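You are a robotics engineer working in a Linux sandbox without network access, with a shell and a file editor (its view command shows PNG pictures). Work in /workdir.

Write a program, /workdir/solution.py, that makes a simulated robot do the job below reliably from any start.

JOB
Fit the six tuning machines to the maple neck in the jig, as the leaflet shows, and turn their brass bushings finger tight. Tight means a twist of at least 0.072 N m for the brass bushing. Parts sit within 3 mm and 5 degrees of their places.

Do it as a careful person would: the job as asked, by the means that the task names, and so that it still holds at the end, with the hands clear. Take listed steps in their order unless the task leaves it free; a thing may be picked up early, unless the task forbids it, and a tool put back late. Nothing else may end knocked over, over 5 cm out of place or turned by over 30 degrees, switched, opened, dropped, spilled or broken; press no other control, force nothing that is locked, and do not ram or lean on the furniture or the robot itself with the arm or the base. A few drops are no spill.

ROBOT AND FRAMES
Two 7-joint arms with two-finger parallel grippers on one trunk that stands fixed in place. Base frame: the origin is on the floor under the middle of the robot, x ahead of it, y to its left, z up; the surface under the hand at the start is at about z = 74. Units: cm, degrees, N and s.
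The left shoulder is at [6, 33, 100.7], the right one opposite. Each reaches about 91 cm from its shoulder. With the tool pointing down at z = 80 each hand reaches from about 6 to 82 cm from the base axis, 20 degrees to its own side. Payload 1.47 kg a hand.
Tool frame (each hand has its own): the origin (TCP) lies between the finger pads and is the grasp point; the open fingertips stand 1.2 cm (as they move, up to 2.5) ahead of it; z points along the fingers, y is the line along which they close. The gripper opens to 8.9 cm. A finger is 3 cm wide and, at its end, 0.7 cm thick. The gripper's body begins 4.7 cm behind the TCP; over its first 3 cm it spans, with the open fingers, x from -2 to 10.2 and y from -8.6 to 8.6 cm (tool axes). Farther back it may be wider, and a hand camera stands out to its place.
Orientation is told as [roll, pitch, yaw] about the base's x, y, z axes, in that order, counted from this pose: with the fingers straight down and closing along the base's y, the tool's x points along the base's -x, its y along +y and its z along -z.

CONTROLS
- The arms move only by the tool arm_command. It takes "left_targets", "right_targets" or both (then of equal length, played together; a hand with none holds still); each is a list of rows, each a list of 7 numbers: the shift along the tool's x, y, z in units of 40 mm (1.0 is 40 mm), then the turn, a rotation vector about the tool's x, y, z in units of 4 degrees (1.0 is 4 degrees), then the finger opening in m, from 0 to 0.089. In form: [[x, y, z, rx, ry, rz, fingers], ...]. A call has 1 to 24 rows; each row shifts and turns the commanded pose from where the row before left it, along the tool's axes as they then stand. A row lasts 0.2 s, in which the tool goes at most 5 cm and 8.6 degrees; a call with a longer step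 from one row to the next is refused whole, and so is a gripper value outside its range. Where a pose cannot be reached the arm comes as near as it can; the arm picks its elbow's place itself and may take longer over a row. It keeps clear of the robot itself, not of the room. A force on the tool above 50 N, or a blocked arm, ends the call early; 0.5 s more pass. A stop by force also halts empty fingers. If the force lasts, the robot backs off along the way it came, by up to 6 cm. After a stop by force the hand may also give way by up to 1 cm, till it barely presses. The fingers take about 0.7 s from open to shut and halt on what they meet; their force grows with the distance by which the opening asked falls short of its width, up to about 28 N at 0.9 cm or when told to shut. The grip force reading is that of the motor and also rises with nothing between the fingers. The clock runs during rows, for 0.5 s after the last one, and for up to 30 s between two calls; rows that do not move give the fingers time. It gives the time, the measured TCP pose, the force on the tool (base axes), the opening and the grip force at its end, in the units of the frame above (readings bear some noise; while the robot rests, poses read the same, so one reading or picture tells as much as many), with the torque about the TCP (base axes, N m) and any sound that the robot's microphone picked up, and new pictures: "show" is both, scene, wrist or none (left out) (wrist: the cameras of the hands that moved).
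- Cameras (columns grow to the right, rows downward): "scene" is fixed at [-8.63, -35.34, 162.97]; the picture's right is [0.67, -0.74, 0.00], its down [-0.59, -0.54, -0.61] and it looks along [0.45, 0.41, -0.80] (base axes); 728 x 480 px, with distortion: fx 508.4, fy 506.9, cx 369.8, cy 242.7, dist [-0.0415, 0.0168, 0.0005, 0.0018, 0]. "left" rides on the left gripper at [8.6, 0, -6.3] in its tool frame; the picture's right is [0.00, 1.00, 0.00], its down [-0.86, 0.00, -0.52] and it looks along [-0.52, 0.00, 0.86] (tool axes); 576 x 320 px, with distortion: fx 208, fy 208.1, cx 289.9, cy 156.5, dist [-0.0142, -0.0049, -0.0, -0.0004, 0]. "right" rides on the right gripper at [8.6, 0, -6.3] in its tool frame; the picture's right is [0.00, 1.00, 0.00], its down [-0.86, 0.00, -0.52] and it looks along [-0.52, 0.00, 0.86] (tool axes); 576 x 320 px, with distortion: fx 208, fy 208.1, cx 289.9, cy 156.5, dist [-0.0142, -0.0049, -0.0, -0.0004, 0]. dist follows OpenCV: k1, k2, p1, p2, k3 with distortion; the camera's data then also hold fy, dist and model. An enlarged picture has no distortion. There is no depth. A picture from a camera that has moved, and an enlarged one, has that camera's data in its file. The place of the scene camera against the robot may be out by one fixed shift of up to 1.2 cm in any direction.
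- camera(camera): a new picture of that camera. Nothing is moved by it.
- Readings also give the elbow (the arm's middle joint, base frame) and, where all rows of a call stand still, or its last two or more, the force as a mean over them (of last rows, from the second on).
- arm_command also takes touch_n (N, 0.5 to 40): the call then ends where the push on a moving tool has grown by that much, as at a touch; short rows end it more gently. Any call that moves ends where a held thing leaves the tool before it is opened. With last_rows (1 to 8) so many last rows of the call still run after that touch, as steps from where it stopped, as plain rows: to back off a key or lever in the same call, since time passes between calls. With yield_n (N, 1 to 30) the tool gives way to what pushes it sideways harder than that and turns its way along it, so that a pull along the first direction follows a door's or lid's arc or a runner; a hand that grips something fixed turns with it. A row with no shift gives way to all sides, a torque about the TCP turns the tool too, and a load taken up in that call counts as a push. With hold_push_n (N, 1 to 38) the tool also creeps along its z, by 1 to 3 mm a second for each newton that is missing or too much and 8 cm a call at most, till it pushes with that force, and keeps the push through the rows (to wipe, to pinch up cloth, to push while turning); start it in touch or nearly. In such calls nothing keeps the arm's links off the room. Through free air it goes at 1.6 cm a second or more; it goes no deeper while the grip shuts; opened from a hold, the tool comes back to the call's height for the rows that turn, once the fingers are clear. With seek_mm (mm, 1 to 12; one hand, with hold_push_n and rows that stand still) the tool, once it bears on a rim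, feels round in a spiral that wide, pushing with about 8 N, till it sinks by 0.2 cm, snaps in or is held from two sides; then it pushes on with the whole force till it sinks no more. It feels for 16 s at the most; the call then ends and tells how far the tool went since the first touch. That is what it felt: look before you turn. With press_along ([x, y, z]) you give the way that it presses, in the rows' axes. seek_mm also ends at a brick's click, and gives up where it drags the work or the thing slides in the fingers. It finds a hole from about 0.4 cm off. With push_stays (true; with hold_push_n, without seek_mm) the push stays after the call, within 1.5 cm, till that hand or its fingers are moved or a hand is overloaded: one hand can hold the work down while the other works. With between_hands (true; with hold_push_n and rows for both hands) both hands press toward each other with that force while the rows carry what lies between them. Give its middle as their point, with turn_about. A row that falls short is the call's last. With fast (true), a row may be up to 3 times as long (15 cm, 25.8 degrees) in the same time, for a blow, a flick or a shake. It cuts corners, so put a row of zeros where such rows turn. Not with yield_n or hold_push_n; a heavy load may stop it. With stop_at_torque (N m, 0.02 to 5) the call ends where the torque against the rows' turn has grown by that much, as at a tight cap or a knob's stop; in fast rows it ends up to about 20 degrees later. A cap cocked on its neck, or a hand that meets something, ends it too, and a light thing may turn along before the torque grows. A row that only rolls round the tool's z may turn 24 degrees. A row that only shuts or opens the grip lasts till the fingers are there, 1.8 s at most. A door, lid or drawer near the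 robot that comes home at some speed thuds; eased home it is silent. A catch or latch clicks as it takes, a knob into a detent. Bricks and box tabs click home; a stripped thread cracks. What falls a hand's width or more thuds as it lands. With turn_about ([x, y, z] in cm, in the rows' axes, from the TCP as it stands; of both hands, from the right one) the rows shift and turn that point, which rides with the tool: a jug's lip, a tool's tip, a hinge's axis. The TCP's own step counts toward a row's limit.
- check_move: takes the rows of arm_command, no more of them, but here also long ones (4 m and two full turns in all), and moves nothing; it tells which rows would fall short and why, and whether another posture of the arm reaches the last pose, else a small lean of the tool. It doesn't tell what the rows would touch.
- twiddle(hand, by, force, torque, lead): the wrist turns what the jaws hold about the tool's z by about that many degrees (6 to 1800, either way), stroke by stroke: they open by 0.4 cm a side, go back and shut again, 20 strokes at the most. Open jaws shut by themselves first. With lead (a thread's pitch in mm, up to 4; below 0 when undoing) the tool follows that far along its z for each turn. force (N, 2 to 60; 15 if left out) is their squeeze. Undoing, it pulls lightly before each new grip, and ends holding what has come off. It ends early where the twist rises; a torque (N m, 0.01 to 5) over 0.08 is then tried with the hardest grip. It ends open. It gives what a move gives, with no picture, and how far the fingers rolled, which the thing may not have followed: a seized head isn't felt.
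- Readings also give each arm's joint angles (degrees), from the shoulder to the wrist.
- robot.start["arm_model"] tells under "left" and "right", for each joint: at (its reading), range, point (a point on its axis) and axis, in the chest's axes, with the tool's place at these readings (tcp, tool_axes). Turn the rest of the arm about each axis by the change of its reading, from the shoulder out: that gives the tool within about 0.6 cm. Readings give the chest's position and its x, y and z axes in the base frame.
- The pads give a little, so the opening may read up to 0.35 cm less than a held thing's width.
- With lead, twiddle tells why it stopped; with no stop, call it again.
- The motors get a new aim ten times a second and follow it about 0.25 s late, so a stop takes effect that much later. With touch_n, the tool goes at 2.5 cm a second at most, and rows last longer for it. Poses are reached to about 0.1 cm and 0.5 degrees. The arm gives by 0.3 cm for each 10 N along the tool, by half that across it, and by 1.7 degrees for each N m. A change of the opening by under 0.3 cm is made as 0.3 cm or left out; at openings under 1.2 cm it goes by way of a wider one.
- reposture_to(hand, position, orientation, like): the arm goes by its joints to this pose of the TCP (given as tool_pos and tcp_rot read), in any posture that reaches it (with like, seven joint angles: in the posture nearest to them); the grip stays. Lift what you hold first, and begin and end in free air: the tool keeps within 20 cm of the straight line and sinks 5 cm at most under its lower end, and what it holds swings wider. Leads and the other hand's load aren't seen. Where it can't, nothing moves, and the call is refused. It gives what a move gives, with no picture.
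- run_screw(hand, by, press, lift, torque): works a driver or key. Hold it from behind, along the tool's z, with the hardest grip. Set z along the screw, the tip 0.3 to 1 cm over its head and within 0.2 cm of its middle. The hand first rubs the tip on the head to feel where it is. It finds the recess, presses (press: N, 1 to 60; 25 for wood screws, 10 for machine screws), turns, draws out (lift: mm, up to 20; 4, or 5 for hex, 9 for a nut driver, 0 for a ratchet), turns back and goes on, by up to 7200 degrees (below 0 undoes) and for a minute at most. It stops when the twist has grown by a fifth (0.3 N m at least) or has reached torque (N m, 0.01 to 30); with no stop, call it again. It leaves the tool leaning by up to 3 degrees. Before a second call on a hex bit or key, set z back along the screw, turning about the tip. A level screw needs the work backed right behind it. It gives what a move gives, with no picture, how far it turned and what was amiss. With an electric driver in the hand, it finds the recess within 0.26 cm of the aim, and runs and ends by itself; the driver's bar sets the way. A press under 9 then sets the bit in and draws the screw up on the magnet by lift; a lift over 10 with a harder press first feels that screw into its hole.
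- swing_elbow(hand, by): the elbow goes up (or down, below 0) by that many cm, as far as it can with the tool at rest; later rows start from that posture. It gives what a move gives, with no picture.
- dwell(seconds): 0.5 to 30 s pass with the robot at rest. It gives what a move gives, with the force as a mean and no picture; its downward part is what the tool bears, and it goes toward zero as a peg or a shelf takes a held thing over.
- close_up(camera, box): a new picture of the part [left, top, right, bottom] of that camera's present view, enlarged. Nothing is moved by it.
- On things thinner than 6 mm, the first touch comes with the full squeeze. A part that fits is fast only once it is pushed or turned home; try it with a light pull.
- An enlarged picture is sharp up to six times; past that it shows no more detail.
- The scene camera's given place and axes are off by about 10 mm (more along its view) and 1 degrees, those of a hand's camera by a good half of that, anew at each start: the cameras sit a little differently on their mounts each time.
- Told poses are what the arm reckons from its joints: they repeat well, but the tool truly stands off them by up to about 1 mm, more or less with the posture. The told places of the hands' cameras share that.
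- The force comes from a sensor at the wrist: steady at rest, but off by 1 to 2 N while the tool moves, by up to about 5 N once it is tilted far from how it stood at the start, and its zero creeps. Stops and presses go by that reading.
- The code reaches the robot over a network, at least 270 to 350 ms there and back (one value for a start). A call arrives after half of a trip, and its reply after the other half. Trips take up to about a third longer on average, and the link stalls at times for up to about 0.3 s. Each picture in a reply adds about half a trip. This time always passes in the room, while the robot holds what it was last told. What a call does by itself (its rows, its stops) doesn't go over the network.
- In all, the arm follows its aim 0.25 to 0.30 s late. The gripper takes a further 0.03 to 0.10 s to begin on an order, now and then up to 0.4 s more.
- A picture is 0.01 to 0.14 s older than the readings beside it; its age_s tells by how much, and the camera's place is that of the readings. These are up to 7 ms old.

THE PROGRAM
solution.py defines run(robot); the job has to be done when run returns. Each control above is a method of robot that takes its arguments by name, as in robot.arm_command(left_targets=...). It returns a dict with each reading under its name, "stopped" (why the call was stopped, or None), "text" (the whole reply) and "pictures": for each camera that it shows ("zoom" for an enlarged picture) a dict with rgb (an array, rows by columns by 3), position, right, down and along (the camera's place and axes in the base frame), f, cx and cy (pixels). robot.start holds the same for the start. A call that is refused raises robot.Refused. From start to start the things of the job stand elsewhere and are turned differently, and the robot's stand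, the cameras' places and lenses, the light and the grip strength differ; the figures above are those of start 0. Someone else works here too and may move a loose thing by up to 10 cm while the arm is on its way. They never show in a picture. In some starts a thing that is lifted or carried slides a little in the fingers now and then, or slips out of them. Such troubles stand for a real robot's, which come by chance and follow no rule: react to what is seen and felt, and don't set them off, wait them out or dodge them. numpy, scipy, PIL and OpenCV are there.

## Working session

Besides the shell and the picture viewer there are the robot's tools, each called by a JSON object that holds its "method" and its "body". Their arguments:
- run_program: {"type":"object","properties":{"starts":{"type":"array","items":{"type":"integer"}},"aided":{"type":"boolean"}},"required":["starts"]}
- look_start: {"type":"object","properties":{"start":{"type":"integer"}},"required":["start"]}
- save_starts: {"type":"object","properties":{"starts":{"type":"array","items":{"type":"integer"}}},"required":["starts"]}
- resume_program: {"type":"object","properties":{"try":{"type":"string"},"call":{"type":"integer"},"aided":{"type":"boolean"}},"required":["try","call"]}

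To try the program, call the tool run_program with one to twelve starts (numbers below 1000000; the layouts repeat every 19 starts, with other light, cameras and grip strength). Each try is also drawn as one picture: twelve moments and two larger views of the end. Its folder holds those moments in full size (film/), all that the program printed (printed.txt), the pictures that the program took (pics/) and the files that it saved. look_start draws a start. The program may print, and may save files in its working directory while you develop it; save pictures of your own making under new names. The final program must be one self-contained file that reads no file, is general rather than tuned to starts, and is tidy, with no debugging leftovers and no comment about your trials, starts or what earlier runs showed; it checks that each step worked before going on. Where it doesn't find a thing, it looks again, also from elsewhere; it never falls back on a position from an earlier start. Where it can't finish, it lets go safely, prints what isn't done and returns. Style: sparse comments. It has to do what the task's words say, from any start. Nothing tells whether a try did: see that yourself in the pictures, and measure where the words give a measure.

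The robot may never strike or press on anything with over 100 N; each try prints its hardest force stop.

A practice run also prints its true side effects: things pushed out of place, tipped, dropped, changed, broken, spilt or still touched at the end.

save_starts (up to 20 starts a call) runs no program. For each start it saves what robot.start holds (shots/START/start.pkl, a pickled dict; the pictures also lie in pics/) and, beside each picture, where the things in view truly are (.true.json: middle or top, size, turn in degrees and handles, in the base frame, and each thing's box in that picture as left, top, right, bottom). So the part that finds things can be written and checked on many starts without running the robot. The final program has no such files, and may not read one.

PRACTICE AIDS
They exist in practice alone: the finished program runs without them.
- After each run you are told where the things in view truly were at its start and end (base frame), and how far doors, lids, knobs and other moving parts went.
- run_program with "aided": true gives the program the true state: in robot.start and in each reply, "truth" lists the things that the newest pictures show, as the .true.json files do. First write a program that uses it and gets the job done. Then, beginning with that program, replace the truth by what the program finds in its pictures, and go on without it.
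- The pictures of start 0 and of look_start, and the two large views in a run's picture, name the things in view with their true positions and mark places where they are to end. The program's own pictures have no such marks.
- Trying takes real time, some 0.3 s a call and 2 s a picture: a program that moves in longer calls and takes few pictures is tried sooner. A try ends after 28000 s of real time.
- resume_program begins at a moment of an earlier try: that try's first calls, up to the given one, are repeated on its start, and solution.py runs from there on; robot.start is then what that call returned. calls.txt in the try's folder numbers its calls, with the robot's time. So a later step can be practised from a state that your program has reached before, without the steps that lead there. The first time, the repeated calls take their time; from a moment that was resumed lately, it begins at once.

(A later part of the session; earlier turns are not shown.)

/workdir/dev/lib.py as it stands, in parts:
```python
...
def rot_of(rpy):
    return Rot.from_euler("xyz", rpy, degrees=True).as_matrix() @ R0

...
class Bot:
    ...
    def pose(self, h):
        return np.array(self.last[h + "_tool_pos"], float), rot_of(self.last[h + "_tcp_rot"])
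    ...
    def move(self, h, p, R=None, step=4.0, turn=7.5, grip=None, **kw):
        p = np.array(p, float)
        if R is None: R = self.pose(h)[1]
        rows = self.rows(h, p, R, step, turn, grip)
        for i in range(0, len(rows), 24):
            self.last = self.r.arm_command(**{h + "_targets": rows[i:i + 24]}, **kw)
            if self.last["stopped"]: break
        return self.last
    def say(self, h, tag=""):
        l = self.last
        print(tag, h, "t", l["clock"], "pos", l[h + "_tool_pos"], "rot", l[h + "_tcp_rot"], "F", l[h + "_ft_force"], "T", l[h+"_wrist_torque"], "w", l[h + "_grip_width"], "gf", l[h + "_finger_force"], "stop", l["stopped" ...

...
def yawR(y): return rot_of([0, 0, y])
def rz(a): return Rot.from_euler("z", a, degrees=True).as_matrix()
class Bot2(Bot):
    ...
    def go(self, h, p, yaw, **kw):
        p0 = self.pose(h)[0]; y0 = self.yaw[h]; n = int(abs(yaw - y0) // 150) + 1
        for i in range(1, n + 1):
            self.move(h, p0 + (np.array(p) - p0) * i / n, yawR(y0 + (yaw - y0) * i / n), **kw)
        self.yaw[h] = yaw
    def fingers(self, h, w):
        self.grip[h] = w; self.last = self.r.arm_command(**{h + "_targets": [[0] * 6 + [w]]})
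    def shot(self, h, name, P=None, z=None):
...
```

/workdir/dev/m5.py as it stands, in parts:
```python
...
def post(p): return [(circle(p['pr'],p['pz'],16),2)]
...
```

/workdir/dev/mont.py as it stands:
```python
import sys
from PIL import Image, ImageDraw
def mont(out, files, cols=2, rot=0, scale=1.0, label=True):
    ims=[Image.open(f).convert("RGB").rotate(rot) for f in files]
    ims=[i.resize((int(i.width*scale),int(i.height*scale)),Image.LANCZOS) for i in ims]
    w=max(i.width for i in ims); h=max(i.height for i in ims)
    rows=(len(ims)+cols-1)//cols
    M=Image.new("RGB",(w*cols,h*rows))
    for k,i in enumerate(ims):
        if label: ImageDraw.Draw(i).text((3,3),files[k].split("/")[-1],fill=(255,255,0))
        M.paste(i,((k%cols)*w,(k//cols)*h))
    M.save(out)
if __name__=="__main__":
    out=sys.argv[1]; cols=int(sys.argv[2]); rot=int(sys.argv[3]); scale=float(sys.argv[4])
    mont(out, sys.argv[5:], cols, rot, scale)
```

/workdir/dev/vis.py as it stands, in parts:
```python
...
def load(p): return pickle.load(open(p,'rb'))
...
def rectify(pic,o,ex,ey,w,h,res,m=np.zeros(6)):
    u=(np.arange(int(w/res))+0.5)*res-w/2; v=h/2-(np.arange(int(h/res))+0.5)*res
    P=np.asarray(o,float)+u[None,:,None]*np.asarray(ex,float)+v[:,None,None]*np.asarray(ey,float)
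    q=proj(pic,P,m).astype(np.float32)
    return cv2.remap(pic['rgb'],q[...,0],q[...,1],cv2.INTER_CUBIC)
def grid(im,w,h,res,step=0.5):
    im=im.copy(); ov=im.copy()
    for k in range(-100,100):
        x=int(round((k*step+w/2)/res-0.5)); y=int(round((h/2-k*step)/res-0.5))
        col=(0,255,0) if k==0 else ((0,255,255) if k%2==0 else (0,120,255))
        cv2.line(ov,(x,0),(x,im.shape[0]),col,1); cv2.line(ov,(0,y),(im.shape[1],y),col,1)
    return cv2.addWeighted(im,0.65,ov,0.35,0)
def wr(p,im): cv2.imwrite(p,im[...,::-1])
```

View /tmp/a.png

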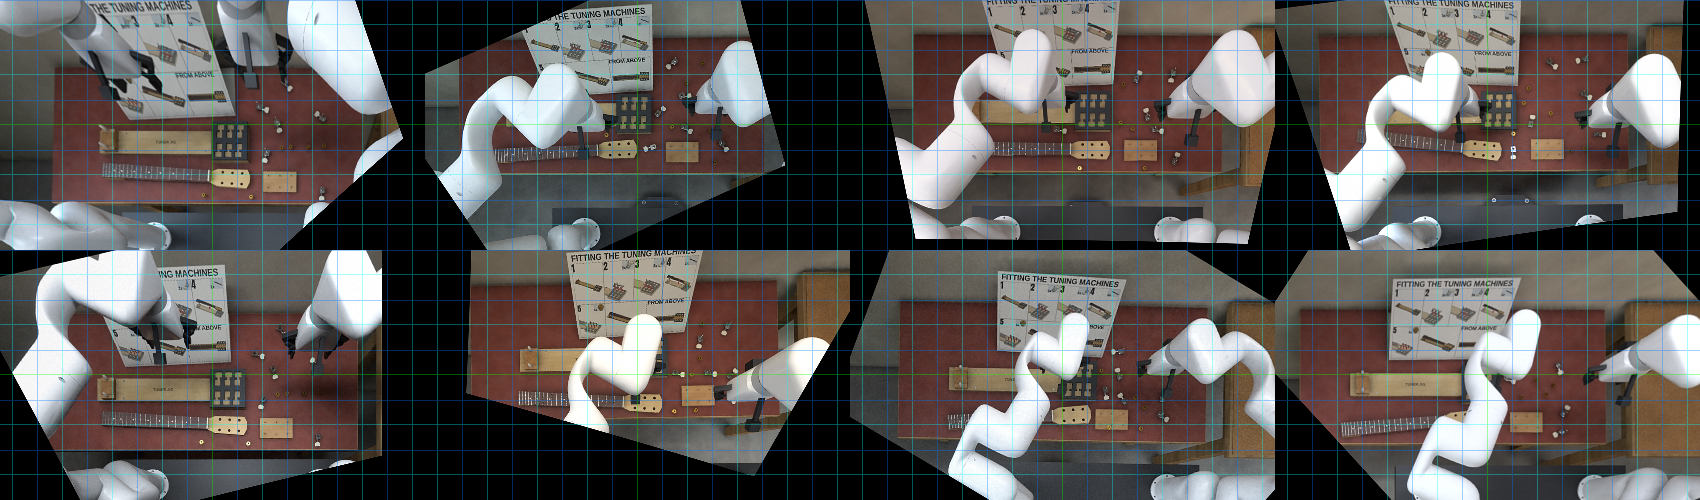

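View /workdir/runs/007_start0/film/05_67s.png

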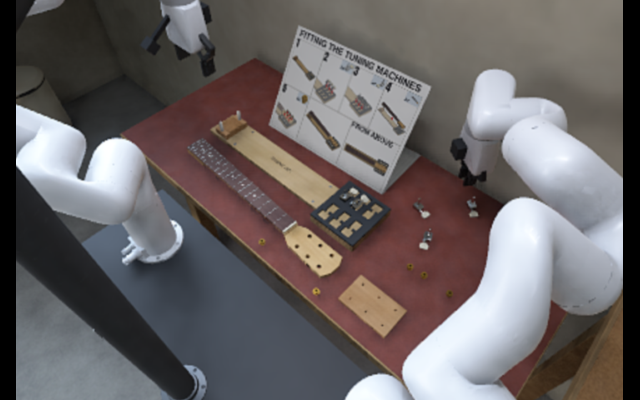

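```bash
cd /workdir; python3 - <<'EOF'
import sys; sys.path.insert(0,'/workdir/dev')
from vis import *
import pickle, json
ims=[]
for s in (3,4,14,17):
    d=pickle.load(open(f'/workdir/shots/{s}/start.pkl','rb')); p=d['pictures']['scene']
    r=d['right_tool_pos']; print(s,r,p['position'])
    ims.append(grid(rectify(p,np.array(r)+[0,0,15],[1,0,0],[0,0,1],36,44,0.08),36,44,0.08,2))
wr('/tmp/a.png',np.hstack(ims))
EOF
```

```text
3 [36.87, -13.21, 108.52] [ 12.36 -65.96 129.83]
4 [41.86, -19.69, 107.94] [ 22.93 -73.37 121.78]
14 [42.81, -17.5, 102.03] [ 15.55 -68.49 116.95]
17 [42.75, -17.76, 107.01] [ 11.82 -77.63 111.51]
```

View /tmp/a.png

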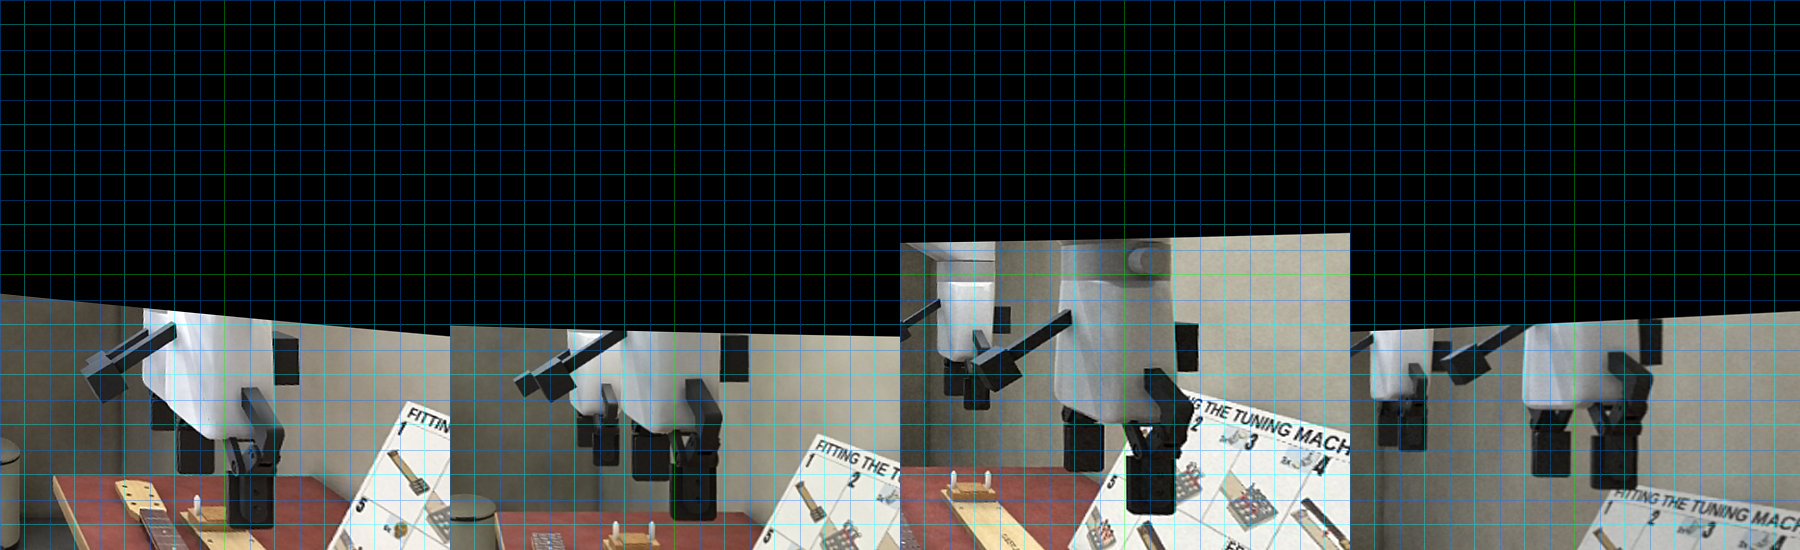

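```bash
cd /workdir
cat >> dev/lib.py <<'EOF'
def sink(b, h, G, zs, yaw, **kw):
    for z in zs:
        b.go(h, np.array([G[0], G[1], z]), yaw, **kw); b.say(h, "sink %.2f %.2f %.2f" % (G[0], G[1], z))
        if b.last["stopped"]: break
EOF
cat > dev/e5.py <<'EOF'
def run(robot):
    b = Bot2(robot); h = "right"
    b.move("left", [35, 45, 105], rot_of([0, 0, 0]))
    T = [(38.6, -10.4, 80), (23.8, -32.4, 95), (66.8, -18.4, 140), (54.3, -31.7, -34), (57.4, -8.9, 169), (50.5, -15.1, 114)]
    J = np.array([43.513, 3.127, 0])
    for i, (x, y, a) in enumerate(T):
        P = np.array([x, y, 0]) - rz(a) @ [0.26, 1.5, 0]
        s = 1 if i < 3 else -1; ta = -90 * s
        G = J + [2.1 * s, 3.8 * (1 - i % 3), 0]
        opts = [((a + d + 300) % 360 - 300, (ta + d + 300) % 360 - 300) for d in (0, 180)]
        opts = [o for o in opts if o[0] < 0]
        y1, y2 = min(opts, key=lambda o: abs(o[0] + 60))
        b.go(h, P + [0, 0, 86], y1, grip=0.018)
        b.go(h, P + [0, 0, 81.5], y1)
        b.go(h, P + [0, 0, 78.6], y1)
        b.fingers(h, 0)
        off = b.pose(h)[1].T @ (P + [0, 0, 74] - b.pose(h)[0]); off[1:] = 0
        b.go(h, P + [0, 0, 85.5], y1)
        G = G - yawR(y2) @ off
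        b.go(h, G + [0, 0, 85.5], y2); sink(b, h, G, [82.6, 82.0, 81.7], y2)
        b.go(h, G + [0, 0, 80.7], y2, step=0.15, touch_n=6); b.say(h, "in")
        b.fingers(h, 0.018)
        b.go(h, G + [0, 0, 86], y2)
    b.go(h, [44, -3, 90], 0); b.shot(h, "end", J + [0, 0, 77], 2)
    b.go(h, [43.5, -12, 90], -270); b.shot(h, "posts", J + [0, 0, 78], 2.5)
    h = "left"
    N = np.array([29.607, 2.56, 0]) + rz(-2.98) @ [0, 22.5, 0]
    b.go(h, N + [0, 0, 85], 87.02, grip=0.075); b.shot(h, "n0")
    sink(b, h, N, [80, 76.9], 87.02); b.last = robot.dwell(seconds=0.5); b.say(h, "before")
    b.fingers(h, 0); b.say(h, "shut")
    b.go(h, N + [0, 0, 79], 87.02, step=0.5); b.last = robot.dwell(seconds=1); b.say(h, "lifted"); print(b.last["text"])
    b.go(h, N + [0, 0, 85], 87.02, step=1.5); b.shot(h, "n1"); b.shot("scene", "n2", [35, 20, 80], 2)
    G = J + [-0.02, 0.09, 0] + rz(-0.15) @ [0, 22.5, 0]
    b.go(h, G + [0, 0, 85], 89.85, step=2); sink(b, h, G, [84.5], 89.85)
    b.shot("right", "n3", J + [0, 0, 82], 2.2); b.shot("scene", "n4", [43, 25, 80], 2); b.shot(h, "n5")
EOF
cat dev/lib.py dev/e5.py > solution.py
```

```text
(no output)
```

{"method": "run_program", "body": {"starts": [0], "aided": true}}

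```text
start 0: the program ran to its end; ended at 189 s after 102 calls; force stops 0; side effects: tm neck is still touched; picture: runs/008_start0/film.png
truly, at the start (base frame, cm): maple neck middle [30.7, 23.9, 75.4], turned -93.0 degrees; tuning machine middle [38.6, -10.4, 75.9], turned 80.0 degrees; tuning machine middle [23.8, -32.4, 75.9], turned 95.0 degrees; tuning machine middle [66.8, -18.4, 75.9], turned 140.0 degrees; tuning machine middle [54.3, -31.7, 75.9], turned -34.0 degrees; tuning machine middle [57.4, -8.9, 75.9], turned 169.0 degrees; tuning machine middle [50.5, -15.1, 75.9], turned 114.0 degrees; brass bushing middle [42.7, -33.1, 74.7], turned 171.0 degrees; brass bushing middle [41.7, -16.6, 74.7], turned -98.0 degrees; brass bushing middle [22.4, -4.9, 74.7], turned -60.0 degrees; brass bushing middle [42.1, -27.1, 74.7], turned 109.0 degrees; brass bushing middle [23.0, 13.6, 74.7], turned 94.0 degrees; brass bushing middle [42.1, -20.3, 74.7], turned -83.0 degrees; leaflet middle [63.5, 23.2, 87.3], turned -88.0 degrees; small peg board middle [28.5, -16.0, 74.9], turned -90.0 degrees
truly, at the end (base frame, cm): maple neck middle [43.5, 24.6, 83.0], turned -90.0 degrees; tuning machine middle [46.0, -7.6, 75.9], turned 68.0 degrees; tuning machine middle [47.1, -0.8, 78.3], turned -90.0 degrees; tuning machine middle [39.9, 7.3, 78.3], turned 89.0 degrees; tuning machine middle [39.9, 3.4, 78.3], turned 90.0 degrees; tuning machine middle [39.9, -0.3, 78.3], turned 90.0 degrees; brass bushing middle [41.7, -16.6, 74.7], turned -98.0 degrees; brass bushing middle [22.4, -4.9, 74.7], turned -60.0 degrees; brass bushing middle [23.0, 13.6, 74.7], turned 94.0 degrees; brass bushing middle [42.1, -20.3, 74.7], turned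 -83.0 degrees; leaflet middle [63.5, 23.2, 87.3], turned -88.0 degrees; small peg board middle [28.5, -16.0, 74.9], turned -90.0 degrees
: the force on the tool changed by as much as was asked; the commanded pose now lies on the row's line, as far along as the tool got
sink 41.41 -0.61 82.60 right t 146.4 pos [41.42, -0.71, 82.55] rot [0.1, 0.0, -89.8] F [-0.2, -0.6, -0.2] T [0.07, -0.04, 0.0] w 0.55 gf 27.1 stop None
sink 41.41 -0.61 82.00 right t 147.5 pos [41.37, -0.56, 82.04] rot [0.0, -0.1, -90.2] F [-0.3, -0.9, 0.1] T [0.13, -0.05, 0.01] w 0.55 gf 26.5 stop None
sink 41.41 -0.61 81.70 right t 148.5 pos [41.47, -0.6, 81.68] rot [0.0, -0.1, -90.2] F [0.1, -0.7, 0.0] T [0.11, 0.01, 0.01] w 0.55 gf 27.1 stop None
in right t 150.9 pos [41.43, -0.57, 80.99] rot [-0.1, 0.1, -89.9] F [-0.3, -1.0, 0.8] T [0.13, -0.05, 0.01] w 0.55 gf 27.3 stop stopped in row 7 (right hand): the force on the tool changed by as much as was asked; the commanded pose now lies on the row's line, as far along as the tool got
sink 30.78 25.03 80.00 left t 172.1 pos [30.85, 25.01, 80.09] rot [-0.2, 0.0, 87.0] F [-0.1, 0.0, 0.3] T [-0.01, -0.01, 0.0] w 7.47 gf 0.0 stop None
sink 30.78 25.03 76.90 left t 173.1 pos [30.72, 25.07, 76.91] rot [0.3, 0.3, 87.0] F [-0.3, 0.1, 0.3] T [-0.03, -0.05, 0.01] w 7.47 gf 0.0 stop None
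before left t 174.5 pos [30.75, 25.05, 76.93] rot [0.2, 0.3, 87.0] F [-0.2, -0.1, 0.4] T [0.0, -0.04, 0.0] w 7.47 gf 0.2 stop None
shut left t 176.5 pos [30.72, 25.06, 76.93] rot [0.2, 0.3, 87.0] F [0.1, -0.4, 0.8] T [0.05, -0.01, 0.01] w 4.71 gf 28.0 stop None
lifted left t 180.9 pos [30.73, 25.06, 78.91] rot [-0.1, 0.0, 86.9] F [-0.2, -0.1, -4.5] T [-0.04, -0.02, -0.01] w 4.71 gf 27.7 stop None
clock: 180.9
left_tool_pos: [30.73, 25.06, 78.91]
left_tcp_rot: [-0.1, 0.0, 86.9]
left_ft_force: [-0.2, -0.1, -4.5]
left_mean force: [-0.11, -0.01, -4.55]
left_wrist_torque: [-0.04, -0.02, -0.01]
left_grip_width: 4.71
left_finger_force: 27.7
left_joint angles: [31.0, -19.7, -16.5, 170.8, -11.5, 28.6, -67.5]
left_elbow: [2.41, 36.89, 129.98]
right_tool_pos: [43.47, -12.04, 89.98]
right_tcp_rot: [0.0, 0.0, 90.2]
right_ft_force: [-0.4, -0.7, 0.3]
right_mean force: [-0.39, -0.79, 0.46]
right_wrist_torque: [0.1, -0.07, -0.01]
right_grip_width: 1.79
right_finger_force: 0.0
right_joint angles: [41.9, -2.8, -12.6, 131.7, -0.7, 51.0, 119.5]
right_elbow: [9.5, -31.4, 130.2]
chest position: [0.01, -0.0, 100.7]
chest axes: [[1.0, 0.0, 0.0], [0.0, 1.0, 0.0], [0.0, 0.0, 1.0]]
sink 43.55 25.72 84.50 left t 187.3 pos [43.47, 25.69, 84.54] rot [0.0, 0.0, 89.9] F [-0.1, 0.2, -4.3] T [-0.06, -0.02, 0.01] w 4.71 gf 28.0 stop None
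```

```bash
cd /workdir; d=$(ls -d runs/*|tail -1); echo $d; cd $d; cut -c1-150 printed.txt | grep "^sink\|^in" | sed -e 's/ T \[.*//' | head -24; grep "^before\|^shut\|^lifted\|^left_" printed.txt; python3 ../../dev/mont.py /tmp/a.png 3 0 0.8 end.png posts.png n0.png n1.png n3.png n5.png n2.png n4.png; tail -3 calls.txt
```

```text
runs/008_start0
sink 45.61 6.98 82.60 right t 19.4 pos [45.68, 6.94, 82.62] rot [0.1, 0.1, 89.8] F [0.0, -0.2, 0.5]
sink 45.61 6.98 82.00 right t 20.5 pos [45.6, 6.99, 81.93] rot [0.1, 0.1, 89.8] F [-0.2, -0.1, 0.0]
sink 45.61 6.98 81.70 right t 21.6 pos [45.56, 6.98, 81.73] rot [-0.2, -0.2, 90.3] F [-0.1, -0.2, 0.1]
in right t 23.8 pos [45.64, 6.89, 80.64] rot [0.1, 0.1, 90.3] F [0.1, -0.1, 0.2]
sink 45.61 3.10 82.60 right t 46.4 pos [45.6, 3.04, 82.58] rot [0.3, 0.0, 90.2] F [-0.3, -0.5, -0.1]
sink 45.61 3.10 82.00 right t 47.4 pos [45.59, 3.13, 82.06] rot [-0.4, 0.0, 89.7] F [-0.4, -0.6, -0.3]
sink 45.61 3.10 81.70 right t 48.4 pos [45.66, 3.15, 81.7] rot [0.3, -0.1, 90.2] F [0.0, -0.5, -0.2]
in right t 51.0 pos [45.62, 3.07, 80.98] rot [-0.4, 0.0, 89.7] F [-0.3, -0.1, 1.0]
sink 45.61 -0.60 82.60 right t 75.9 pos [45.61, -0.69, 82.59] rot [-0.2, 0.0, 90.1] F [-0.2, -0.4, -0.1]
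sink 45.61 -0.60 82.00 right t 76.9 pos [45.57, -0.53, 82.04] rot [0.5, -0.1, 90.1] F [-0.4, -0.5, 0.1]
sink 45.61 -0.60 81.70 right t 78.0 pos [45.67, -0.63, 81.69] rot [-0.2, 0.0, 89.6] F [-0.2, -0.6, 0.2]
in right t 79.8 pos [45.64, -0.5, 81.45] rot [-0.1, -0.2, 89.7] F [-0.8, -0.7, 1.1]
sink 41.41 6.95 82.60 right t 104.4 pos [41.41, 6.92, 82.53] rot [0.2, -0.3, 90.0] F [-0.3, -0.7, -0.2]
sink 41.41 6.95 82.00 right t 105.5 pos [41.4, 6.97, 82.01] rot [-0.2, 0.1, 90.0] F [-0.2, -0.7, 0.1]
sink 41.41 6.95 81.70 right t 106.5 pos [41.41, 7.0, 81.69] rot [-0.1, 0.1, 90.0] F [-0.8, -0.9, -0.2]
in right t 108.8 pos [41.38, 6.95, 80.96] rot [0.2, -0.2, 90.0] F [-1.6, -1.7, 4.7]
sink 41.41 3.08 82.60 right t 130.0 pos [41.46, 3.05, 82.6] rot [0.2, 0.2, -90.0] F [-0.2, -1.0, -0.1]
sink 41.41 3.08 82.00 right t 131.0 pos [41.38, 3.13, 82.05] rot [-0.2, -0.1, -90.0] F [-0.2, -0.5, 0.2]
sink 41.41 3.08 81.70 right t 132.0 pos [41.41, 3.04, 81.71] rot [-0.2, -0.2, -90.0] F [-0.4, -0.6, -0.2]
in right t 134.4 pos [41.42, 3.07, 81.09] rot [0.2, 0.3, -90.0] F [-0.5, -0.3, 1.2]
sink 41.41 -0.61 82.60 right t 146.4 pos [41.42, -0.71, 82.55] rot [0.1, 0.0, -89.8] F [-0.2, -0.6, -0.2]
sink 41.41 -0.61 82.00 right t 147.5 pos [41.37, -0.56, 82.04] rot [0.0, -0.1, -90.2] F [-0.3, -0.9, 0.1]
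sink 41.41 -0.61 81.70 right t 148.5 pos [41.47, -0.6, 81.68] rot [0.0, -0.1, -90.2] F [0.1, -0.7, 0.0]
in right t 150.9 pos [41.43, -0.57, 80.99] rot [-0.1, 0.1, -89.9] F [-0.3, -1.0, 0.8]
before left t 174.5 pos [30.75, 25.05, 76.93] rot [0.2, 0.3, 87.0] F [-0.2, -0.1, 0.4] T [0.0, -0.04, 0.0] w 7.47 gf 0.2 stop None
shut left t 176.5 pos [30.72, 25.06, 76.93] rot [0.2, 0.3, 87.0] F [0.1, -0.4, 0.8] T [0.05, -0.01, 0.01] w 4.71 gf 28.0 stop None
lifted left t 180.9 pos [30.73, 25.06, 78.91] rot [-0.1, 0.0, 86.9] F [-0.2, -0.1, -4.5] T [-0.04, -0.02, -0.01] w 4.71 gf 27.7 stop None
left_tool_pos: [30.73, 25.06, 78.91]
left_tcp_rot: [-0.1, 0.0, 86.9]
left_ft_force: [-0.2, -0.1, -4.5]
left_mean force: [-0.11, -0.01, -4.55]
left_wrist_torque: [-0.04, -0.02, -0.01]
left_grip_width: 4.71
left_finger_force: 27.7
left_joint angles: [31.0, -19.7, -16.5, 170.8, -11.5, 28.6, -67.5]
left_elbow: [2.41, 36.89, 129.98]
100 187.6 s close_up
101 188.2 s close_up
102 188.8 s camera
```

View /tmp/a.png

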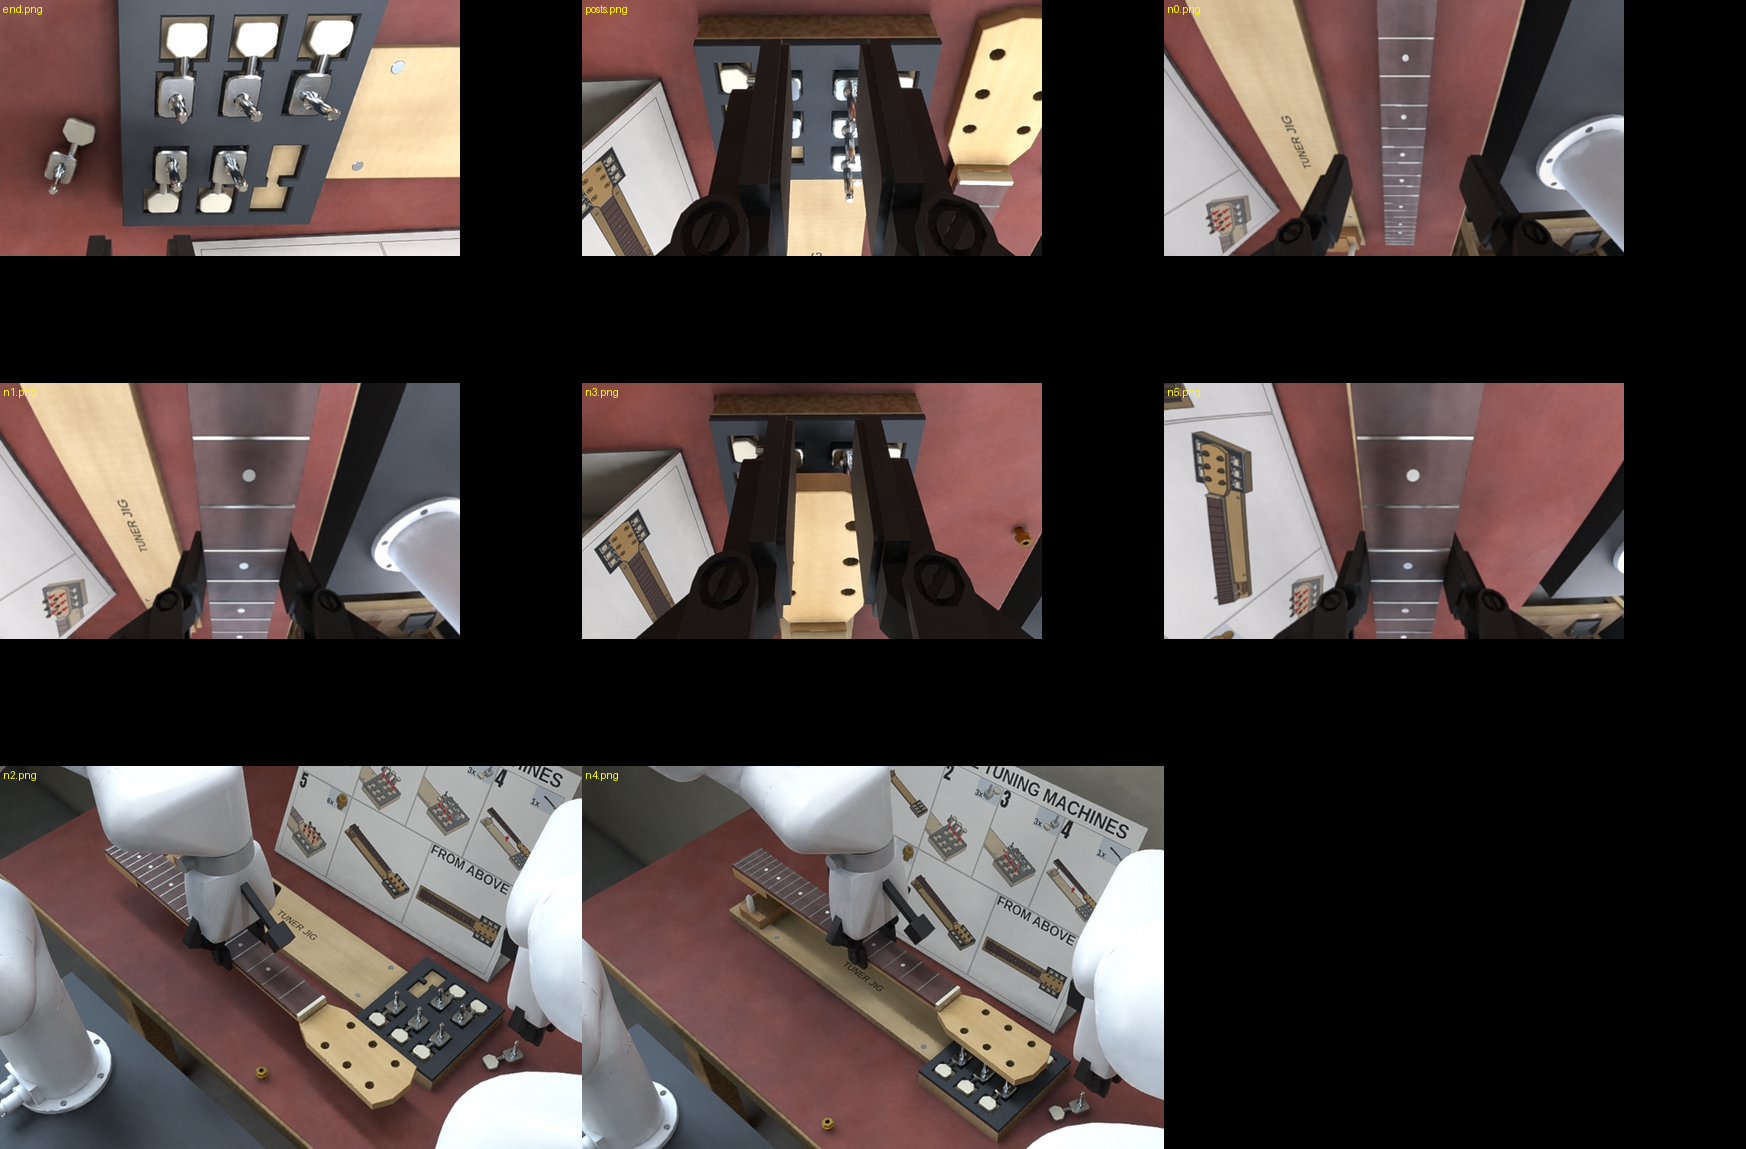

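```bash
cd /workdir
cat > dev/e6.py <<'EOF'
def run(robot):
    b = Bot2(robot)
    b.last = robot.dwell(seconds=0.5); b.yaw["right"] = -270; b.grip["left"] = 0
    J = np.array([43.513, 3.127, 0])
    b.go("right", [43.5, -5, 92], -270, grip=0.089); b.shot("right", "n0", J + [0, 0, 81], 2.2)
    h = "left"
    G = J + [-0.02, 0.09, 0] + rz(-0.15) @ [0, 22.5, 0]
    sink(b, h, G, [83.6], 89.85); b.shot("right", "n1", J + [0, 0, 81], 2.2)
    sink(b, h, G, [82.6, 81.6, 80.3], 89.85, step=0.3, touch_n=8); b.shot("right", "n2", J + [0, 0, 81], 2.2)
    b.last = robot.dwell(seconds=0.5); b.say(h)
    b.fingers(h, 0.07); b.say(h)
    b.go(h, G + [0, 0, 90], 90); b.shot("right", "n3", J + [0, 0, 79], 2.2); b.shot("scene", "n4", [43, 25, 80], 2)
    b.go(h, [35, 40, 100], 90)
    h = "right"
    B = np.array([42.654, -33.187, 0]); y = 201 + 30 - 300
    b.go(h, B + [0, 0, 86], y, grip=0.022); sink(b, h, B, [80, 78.3], y); b.shot(h, "b0", B + [0, 0, 75], 4)
    sink(b, h, B, [77.55], y); b.fingers(h, 0); b.say(h, "shut"); b.shot(h, "b1", B + [0, 0, 75], 4)
    b.go(h, B + [0, 0, 86], y); b.shot(h, "b2", B + [0, 0, 83], 4)
    G = J + [-2.1, -3.8, 0]
    b.go(h, G + [0, 0, 86], -60); sink(b, h, G, [84.6, 84.1], -60); b.shot(h, "b3", G + [0, 0, 80.3], 4)
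EOF
cat dev/lib.py dev/e6.py > solution.py
```

```text
(no output)
```

{"method": "resume_program", "body": {"try": "008_start0", "call": 102, "aided": true}}

```text
start 0: the program ran to its end; ended at 228 s after 30 calls; force stops 0; side effects: tm bush is still touched; picture: runs/009_start0/film.png
truly, at the start (base frame, cm): maple neck middle [30.7, 23.9, 75.4], turned -93.0 degrees; tuning machine middle [38.6, -10.4, 75.9], turned 80.0 degrees; tuning machine middle [23.8, -32.4, 75.9], turned 95.0 degrees; tuning machine middle [66.8, -18.4, 75.9], turned 140.0 degrees; tuning machine middle [54.3, -31.7, 75.9], turned -34.0 degrees; tuning machine middle [57.4, -8.9, 75.9], turned 169.0 degrees; tuning machine middle [50.5, -15.1, 75.9], turned 114.0 degrees; brass bushing middle [42.7, -33.1, 74.7], turned 171.0 degrees; brass bushing middle [41.7, -16.6, 74.7], turned -98.0 degrees; brass bushing middle [22.4, -4.9, 74.7], turned -60.0 degrees; brass bushing middle [42.1, -27.1, 74.7], turned 109.0 degrees; brass bushing middle [23.0, 13.6, 74.7], turned 94.0 degrees; brass bushing middle [42.1, -20.3, 74.7], turned -83.0 degrees; leaflet middle [63.5, 23.2, 87.3], turned -88.0 degrees; small peg board middle [28.5, -16.0, 74.9], turned -90.0 degrees
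truly, at the end (base frame, cm): maple neck middle [43.6, 24.6, 79.0], turned -90.0 degrees; tuning machine middle [46.0, -7.6, 75.9], turned 68.0 degrees; tuning machine middle [47.1, 2.9, 78.3], turned -91.0 degrees; tuning machine middle [47.1, -0.9, 78.3], turned -89.0 degrees; tuning machine middle [39.9, 7.2, 78.3], turned 88.0 degrees; tuning machine middle [39.9, 3.4, 78.3], turned 90.0 degrees; tuning machine middle [39.9, -0.4, 78.3], turned 90.0 degrees; brass bushing middle [41.4, -0.6, 81.2], turned 180.0 degrees; brass bushing middle [41.7, -16.6, 74.7], turned -98.0 degrees; brass bushing middle [22.4, -4.9, 74.7], turned -60.0 degrees; brass bushing middle [42.1, -27.1, 74.7], turned 109.0 degrees; brass bushing middle [23.0, 13.6, 74.7], turned 94.0 degrees; brass bushing middle [42.1, -20.3, 74.7], turned -83.0 degrees; small peg board middle [28.5, -16.0, 74.9], turned -90.0 degrees; leaflet middle [63.5, 23.2, 87.3], turned -88.0 degrees
sink 43.55 25.72 83.60 left t 193.1 pos [43.49, 25.69, 83.58] rot [0.0, 0.0, 89.9] F [-0.2, 0.1, -4.4] T [-0.07, -0.03, 0.01] w 4.71 gf 27.9 stop None
sink 43.55 25.72 82.60 left t 195.2 pos [43.63, 25.8, 82.56] rot [0.2, 0.3, 89.9] F [-0.6, -0.1, -4.1] T [-0.03, -0.08, 0.01] w 4.71 gf 27.5 stop None
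sink 43.55 25.72 81.60 left t 196.9 pos [43.51, 25.71, 81.65] rot [-0.2, -0.1, 89.8] F [-0.3, -0.3, -4.6] T [-0.01, -0.06, -0.01] w 4.71 gf 27.1 stop None
sink 43.55 25.72 80.30 left t 199.3 pos [43.57, 25.66, 80.51] rot [0.2, -0.2, 89.8] F [-0.1, -0.1, -2.7] T [0.02, -0.05, 0.07] w 4.71 gf 27.7 stop stopped in row 5 (left hand): the force on the tool changed by as much as was asked; the commanded pose now lies on the row's line, as far along as the tool got
 left t 201.1 pos [43.57, 25.66, 80.51] rot [0.2, -0.2, 89.8] F [-0.3, -0.1, -3.0] T [-0.08, -0.07, 0.02] w 4.71 gf 27.8 stop None
 left t 202.4 pos [43.58, 25.66, 80.52] rot [0.2, -0.2, 89.8] F [-0.1, 0.2, 0.4] T [-0.04, -0.01, 0.0] w 6.97 gf 0.1 stop None
sink 42.65 -33.19 80.00 right t 215.9 pos [42.79, -33.2, 80.05] rot [0.2, -0.1, -69.0] F [-0.1, -0.9, -0.1] T [0.11, -0.04, 0.01] w 2.23 gf 0.0 stop None
sink 42.65 -33.19 78.30 right t 217.2 pos [42.64, -33.17, 78.31] rot [-0.1, -0.1, -69.0] F [-0.3, -0.8, 0.2] T [0.12, -0.05, 0.01] w 2.23 gf 0.1 stop None
sink 42.65 -33.19 77.55 right t 218.8 pos [42.67, -33.2, 77.57] rot [-0.1, -0.1, -69.0] F [-0.3, -0.6, 0.6] T [0.09, -0.05, -0.01] w 2.23 gf 0.0 stop None
shut right t 220.0 pos [42.66, -33.19, 77.58] rot [-0.1, -0.1, -69.0] F [-0.4, -0.5, 0.6] T [0.08, -0.06, 0.0] w 1.4 gf 28.1 stop None
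sink 41.41 -0.67 84.60 right t 226.2 pos [41.34, -0.69, 84.71] rot [-0.1, 0.0, -59.7] F [-0.3, -0.8, 0.1] T [0.12, -0.07, 0.0] w 1.4 gf 27.8 stop None
sink 41.41 -0.67 84.10 right t 227.3 pos [41.39, -0.69, 84.07] rot [-0.1, -0.1, -60.2] F [0.0, -1.1, 0.2] T [0.17, -0.01, 0.01] w 1.4 gf 27.9 stop None
```

```bash
cd /workdir; d=$(ls -d runs/*|tail -1); echo $d; cd $d; cut -c1-190 printed.txt | head -8; python3 ../../dev/mont.py /tmp/a.png 3 0 1 n0.png n1.png n2.png n3.png b0.png b1.png b2.png b3.png; tail -1 calls.txt
```

```text
runs/009_start0
sink 43.55 25.72 83.60 left t 193.1 pos [43.49, 25.69, 83.58] rot [0.0, 0.0, 89.9] F [-0.2, 0.1, -4.4] T [-0.07, -0.03, 0.01] w 4.71 gf 27.9 stop None
sink 43.55 25.72 82.60 left t 195.2 pos [43.63, 25.8, 82.56] rot [0.2, 0.3, 89.9] F [-0.6, -0.1, -4.1] T [-0.03, -0.08, 0.01] w 4.71 gf 27.5 stop None
sink 43.55 25.72 81.60 left t 196.9 pos [43.51, 25.71, 81.65] rot [-0.2, -0.1, 89.8] F [-0.3, -0.3, -4.6] T [-0.01, -0.06, -0.01] w 4.71 gf 27.1 stop None
sink 43.55 25.72 80.30 left t 199.3 pos [43.57, 25.66, 80.51] rot [0.2, -0.2, 89.8] F [-0.1, -0.1, -2.7] T [0.02, -0.05, 0.07] w 4.71 gf 27.7 stop stopped in row 5 (left hand): the force on 
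 left t 201.1 pos [43.57, 25.66, 80.51] rot [0.2, -0.2, 89.8] F [-0.3, -0.1, -3.0] T [-0.08, -0.07, 0.02] w 4.71 gf 27.8 stop None
 left t 202.4 pos [43.58, 25.66, 80.52] rot [0.2, -0.2, 89.8] F [-0.1, 0.2, 0.4] T [-0.04, -0.01, 0.0] w 6.97 gf 0.1 stop None
sink 42.65 -33.19 80.00 right t 215.9 pos [42.79, -33.2, 80.05] rot [0.2, -0.1, -69.0] F [-0.1, -0.9, -0.1] T [0.11, -0.04, 0.01] w 2.23 gf 0.0 stop None
sink 42.65 -33.19 78.30 right t 217.2 pos [42.64, -33.17, 78.31] rot [-0.1, -0.1, -69.0] F [-0.3, -0.8, 0.2] T [0.12, -0.05, 0.01] w 2.23 gf 0.1 stop None
132 227.6 s close_up
```

View /tmp/a.png

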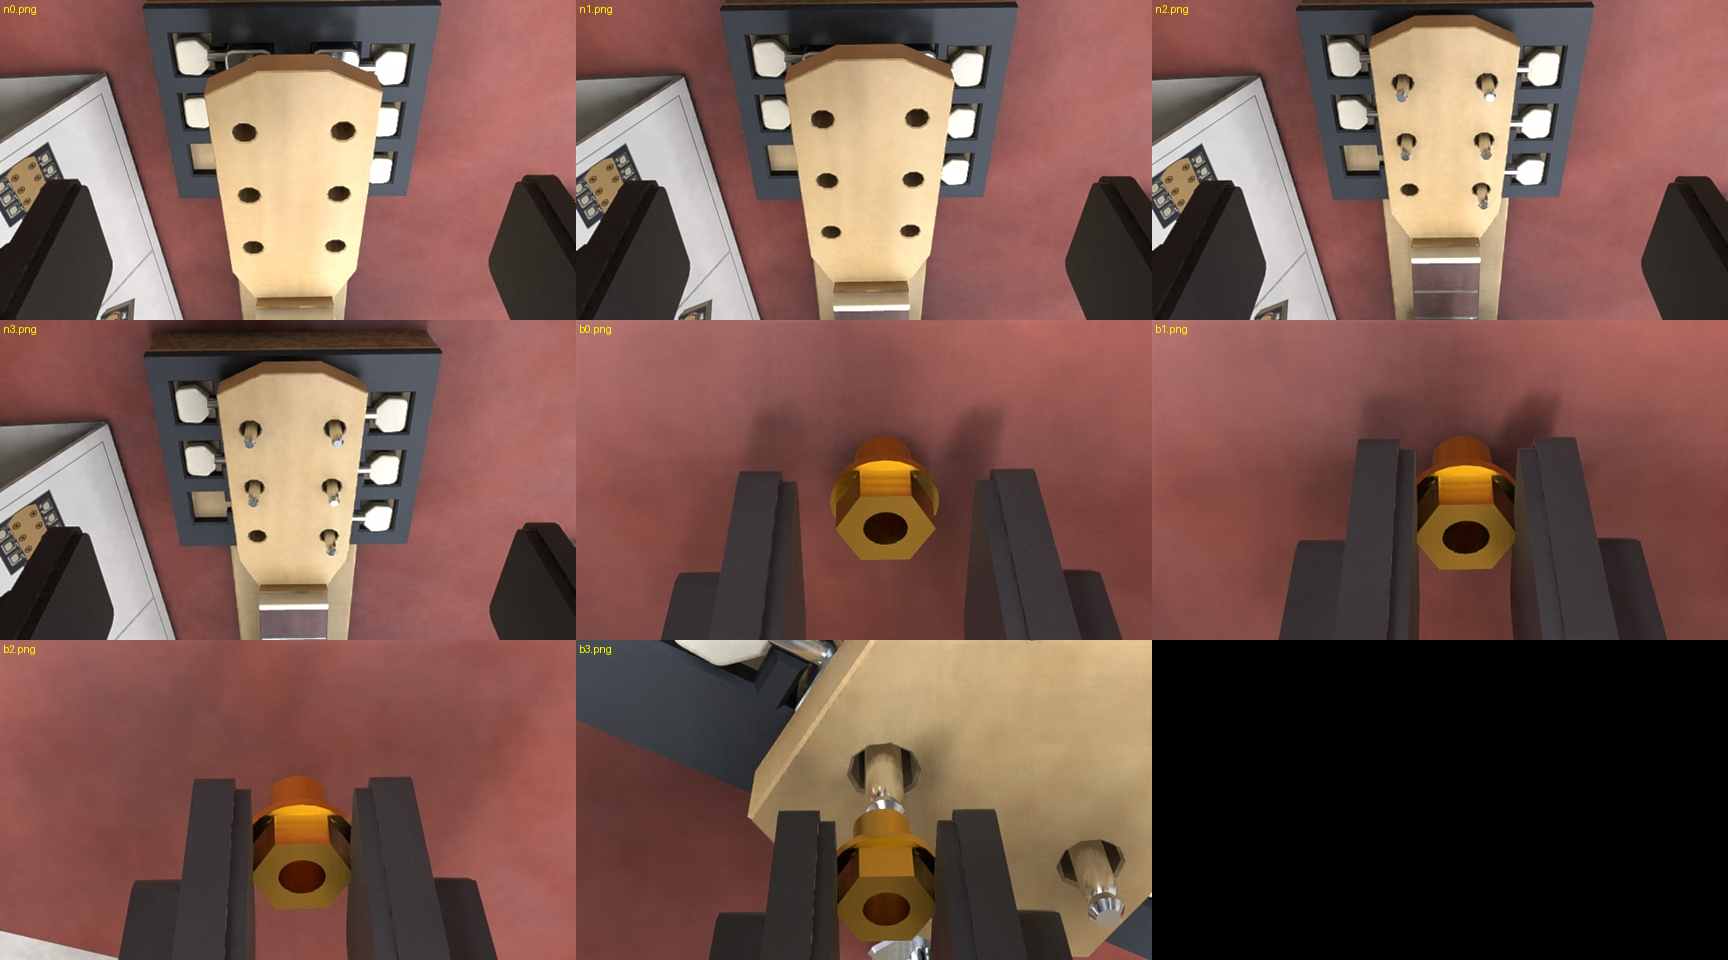

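```bash
cd /workdir
cat > dev/e7.py <<'EOF'
def run(robot):
    b = Bot2(robot)
    b.last = robot.dwell(seconds=0.5); b.grip["right"] = 0; h = "right"
    J = np.array([43.513, 3.127, 0])
    G = J + [-2.1, -3.8, 0]
    sink(b, h, G, [83.2, 82.2, 81.5], -60, step=0.2, touch_n=4); b.shot(h, "b0", G + [0, 0, 80], 5)
    b.last = robot.dwell(seconds=0.5); b.say(h)
    for k in range(5):
        b.last = robot.twiddle(hand=h, by=360, force=15, torque=0.08, lead=1.0); b.say(h, "tw")
        print([l for l in b.last["text"].split("\n") if not l.startswith(("left", "right_", "chest", "clock"))], [k for k in b.last if not k.startswith(("left_", "right_"))])
        print([(t["centre"], t["yaw"]) for t in robot.camera(camera=h).get("truth", []) if t["name"] == "brass bushing" and t["centre"][2] > 76])
        b.shot(h, "t%d" % k, G + [0, 0, 79.5], 5)
EOF
cat dev/lib.py dev/e7.py > solution.py; head -3 runs/009_start0/calls.txt; tail -2 runs/009_start0/calls.txt
```

```text
1 3.1 s arm_command
2 6.7 s arm_command
3 8.0 s arm_command
131 227.3 s arm_command
132 227.6 s close_up
```

{"method": "resume_program", "body": {"try": "009_start0", "call": 132, "aided": true}}

```text
start 0: the program ran to its end; ended at 369 s after 20 calls; force stops 0; side effects: none; picture: runs/010_start0/film.png
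truly, at the start (base frame, cm): maple neck middle [30.7, 23.9, 75.4], turned -93.0 degrees; tuning machine middle [38.6, -10.4, 75.9], turned 80.0 degrees; tuning machine middle [23.8, -32.4, 75.9], turned 95.0 degrees; tuning machine middle [66.8, -18.4, 75.9], turned 140.0 degrees; tuning machine middle [54.3, -31.7, 75.9], turned -34.0 degrees; tuning machine middle [57.4, -8.9, 75.9], turned 169.0 degrees; tuning machine middle [50.5, -15.1, 75.9], turned 114.0 degrees; brass bushing middle [42.7, -33.1, 74.7], turned 171.0 degrees; brass bushing middle [41.7, -16.6, 74.7], turned -98.0 degrees; brass bushing middle [22.4, -4.9, 74.7], turned -60.0 degrees; brass bushing middle [42.1, -27.1, 74.7], turned 109.0 degrees; brass bushing middle [23.0, 13.6, 74.7], turned 94.0 degrees; brass bushing middle [42.1, -20.3, 74.7], turned -83.0 degrees; leaflet middle [63.5, 23.2, 87.3], turned -88.0 degrees; small peg board middle [28.5, -16.0, 74.9], turned -90.0 degrees
truly, at the end (base frame, cm): maple neck middle [43.6, 24.6, 79.0], turned -90.0 degrees; tuning machine middle [46.0, -7.6, 75.9], turned 68.0 degrees; tuning machine middle [47.1, 2.9, 78.3], turned -91.0 degrees; tuning machine middle [47.1, -0.9, 78.3], turned -89.0 degrees; tuning machine middle [39.9, 7.2, 78.3], turned 88.0 degrees; tuning machine middle [39.9, 3.4, 78.3], turned 90.0 degrees; tuning machine middle [39.9, -0.3, 78.3], turned 87.0 degrees; brass bushing middle [41.4, -0.6, 79.0], turned -178.0 degrees; brass bushing middle [22.4, -4.9, 74.7], turned -60.0 degrees; brass bushing middle [42.1, -27.1, 74.7], turned 109.0 degrees; brass bushing middle [23.0, 13.6, 74.7], turned 94.0 degrees; brass bushing middle [42.1, -20.3, 74.7], turned -83.0 degrees; small peg board middle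 [28.5, -16.0, 74.9], turned -90.0 degrees; leaflet middle [63.5, 23.2, 87.3], turned -88.0 degrees
sink 41.41 -0.67 83.20 right t 230.9 pos [41.41, -0.63, 83.08] rot [-0.1, -0.1, -60.2] F [-0.3, -0.8, 0.2] T [0.09, -0.06, 0.01] w 1.4 gf 28.0 stop None
sink 41.41 -0.67 82.20 right t 233.1 pos [41.41, -0.69, 82.31] rot [0.0, -0.1, -59.7] F [-0.3, -0.4, 0.2] T [0.12, -0.11, 0.01] w 1.4 gf 27.6 stop stopped in row 5 (right hand): the force on the tool changed by as much as was asked; the commanded pose now lies on the row's line, as far along as the tool got
 right t 234.9 pos [41.41, -0.69, 82.31] rot [0.0, -0.1, -59.7] F [-0.2, -0.8, 0.1] T [0.12, -0.1, 0.01] w 1.4 gf 28.1 stop None
tw right t 254.1 pos [41.38, -0.67, 82.21] rot [-0.3, -0.1, 120.3] F [-0.7, -0.8, 0.4] T [0.11, -0.1, 0.01] w 2.16 gf 0.0 stop None
['fingers rolled: 360.0', 'strokes: 3'] ['stopped', 'text', 'clock', 'chest position', 'chest axes', 'fingers rolled', 'strokes', 'truth', 'pictures']
[([41.4, -0.6, 79.4], -180.0)]
tw right t 282.5 pos [41.37, -0.64, 82.14] rot [0.1, -0.1, 120.4] F [-0.1, -1.0, 0.4] T [0.16, -0.03, 0.0] w 2.16 gf 0.0 stop None
['fingers rolled: 360.0', 'strokes: 4'] ['stopped', 'text', 'clock', 'chest position', 'chest axes', 'fingers rolled', 'strokes', 'truth', 'pictures']
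[([41.4, -0.6, 79.3], -179.0)]
tw right t 311.3 pos [41.35, -0.7, 82.06] rot [0.3, -0.2, 120.5] F [-0.5, -0.6, -0.2] T [0.09, -0.07, 0.02] w 2.16 gf 0.1 stop None
['fingers rolled: 360.0', 'strokes: 4'] ['stopped', 'text', 'clock', 'chest position', 'chest axes', 'fingers rolled', 'strokes', 'truth', 'pictures']
[([41.4, -0.6, 79.2], -179.0)]
tw right t 339.5 pos [41.42, -0.65, 81.98] rot [0.5, -0.2, 120.3] F [-0.3, -0.3, 0.7] T [0.05, -0.05, 0.01] w 2.16 gf 0.0 stop None
['fingers rolled: 360.0', 'strokes: 4'] ['stopped', 'text', 'clock', 'chest position', 'chest axes', 'fingers rolled', 'strokes', 'truth', 'pictures']
[([41.4, -0.6, 79.1], -178.0)]
tw right t 367.8 pos [41.43, -0.64, 81.89] rot [0.6, -0.2, 120.1] F [-0.4, -0.6, 0.3] T [0.09, -0.07, 0.01] w 2.16 gf 0.1 stop None
['fingers rolled: 360.0', 'strokes: 4'] ['stopped', 'text', 'clock', 'chest position', 'chest axes', 'fingers rolled', 'strokes', 'truth', 'pictures']
[([41.4, -0.6, 79.0], -178.0)]
```

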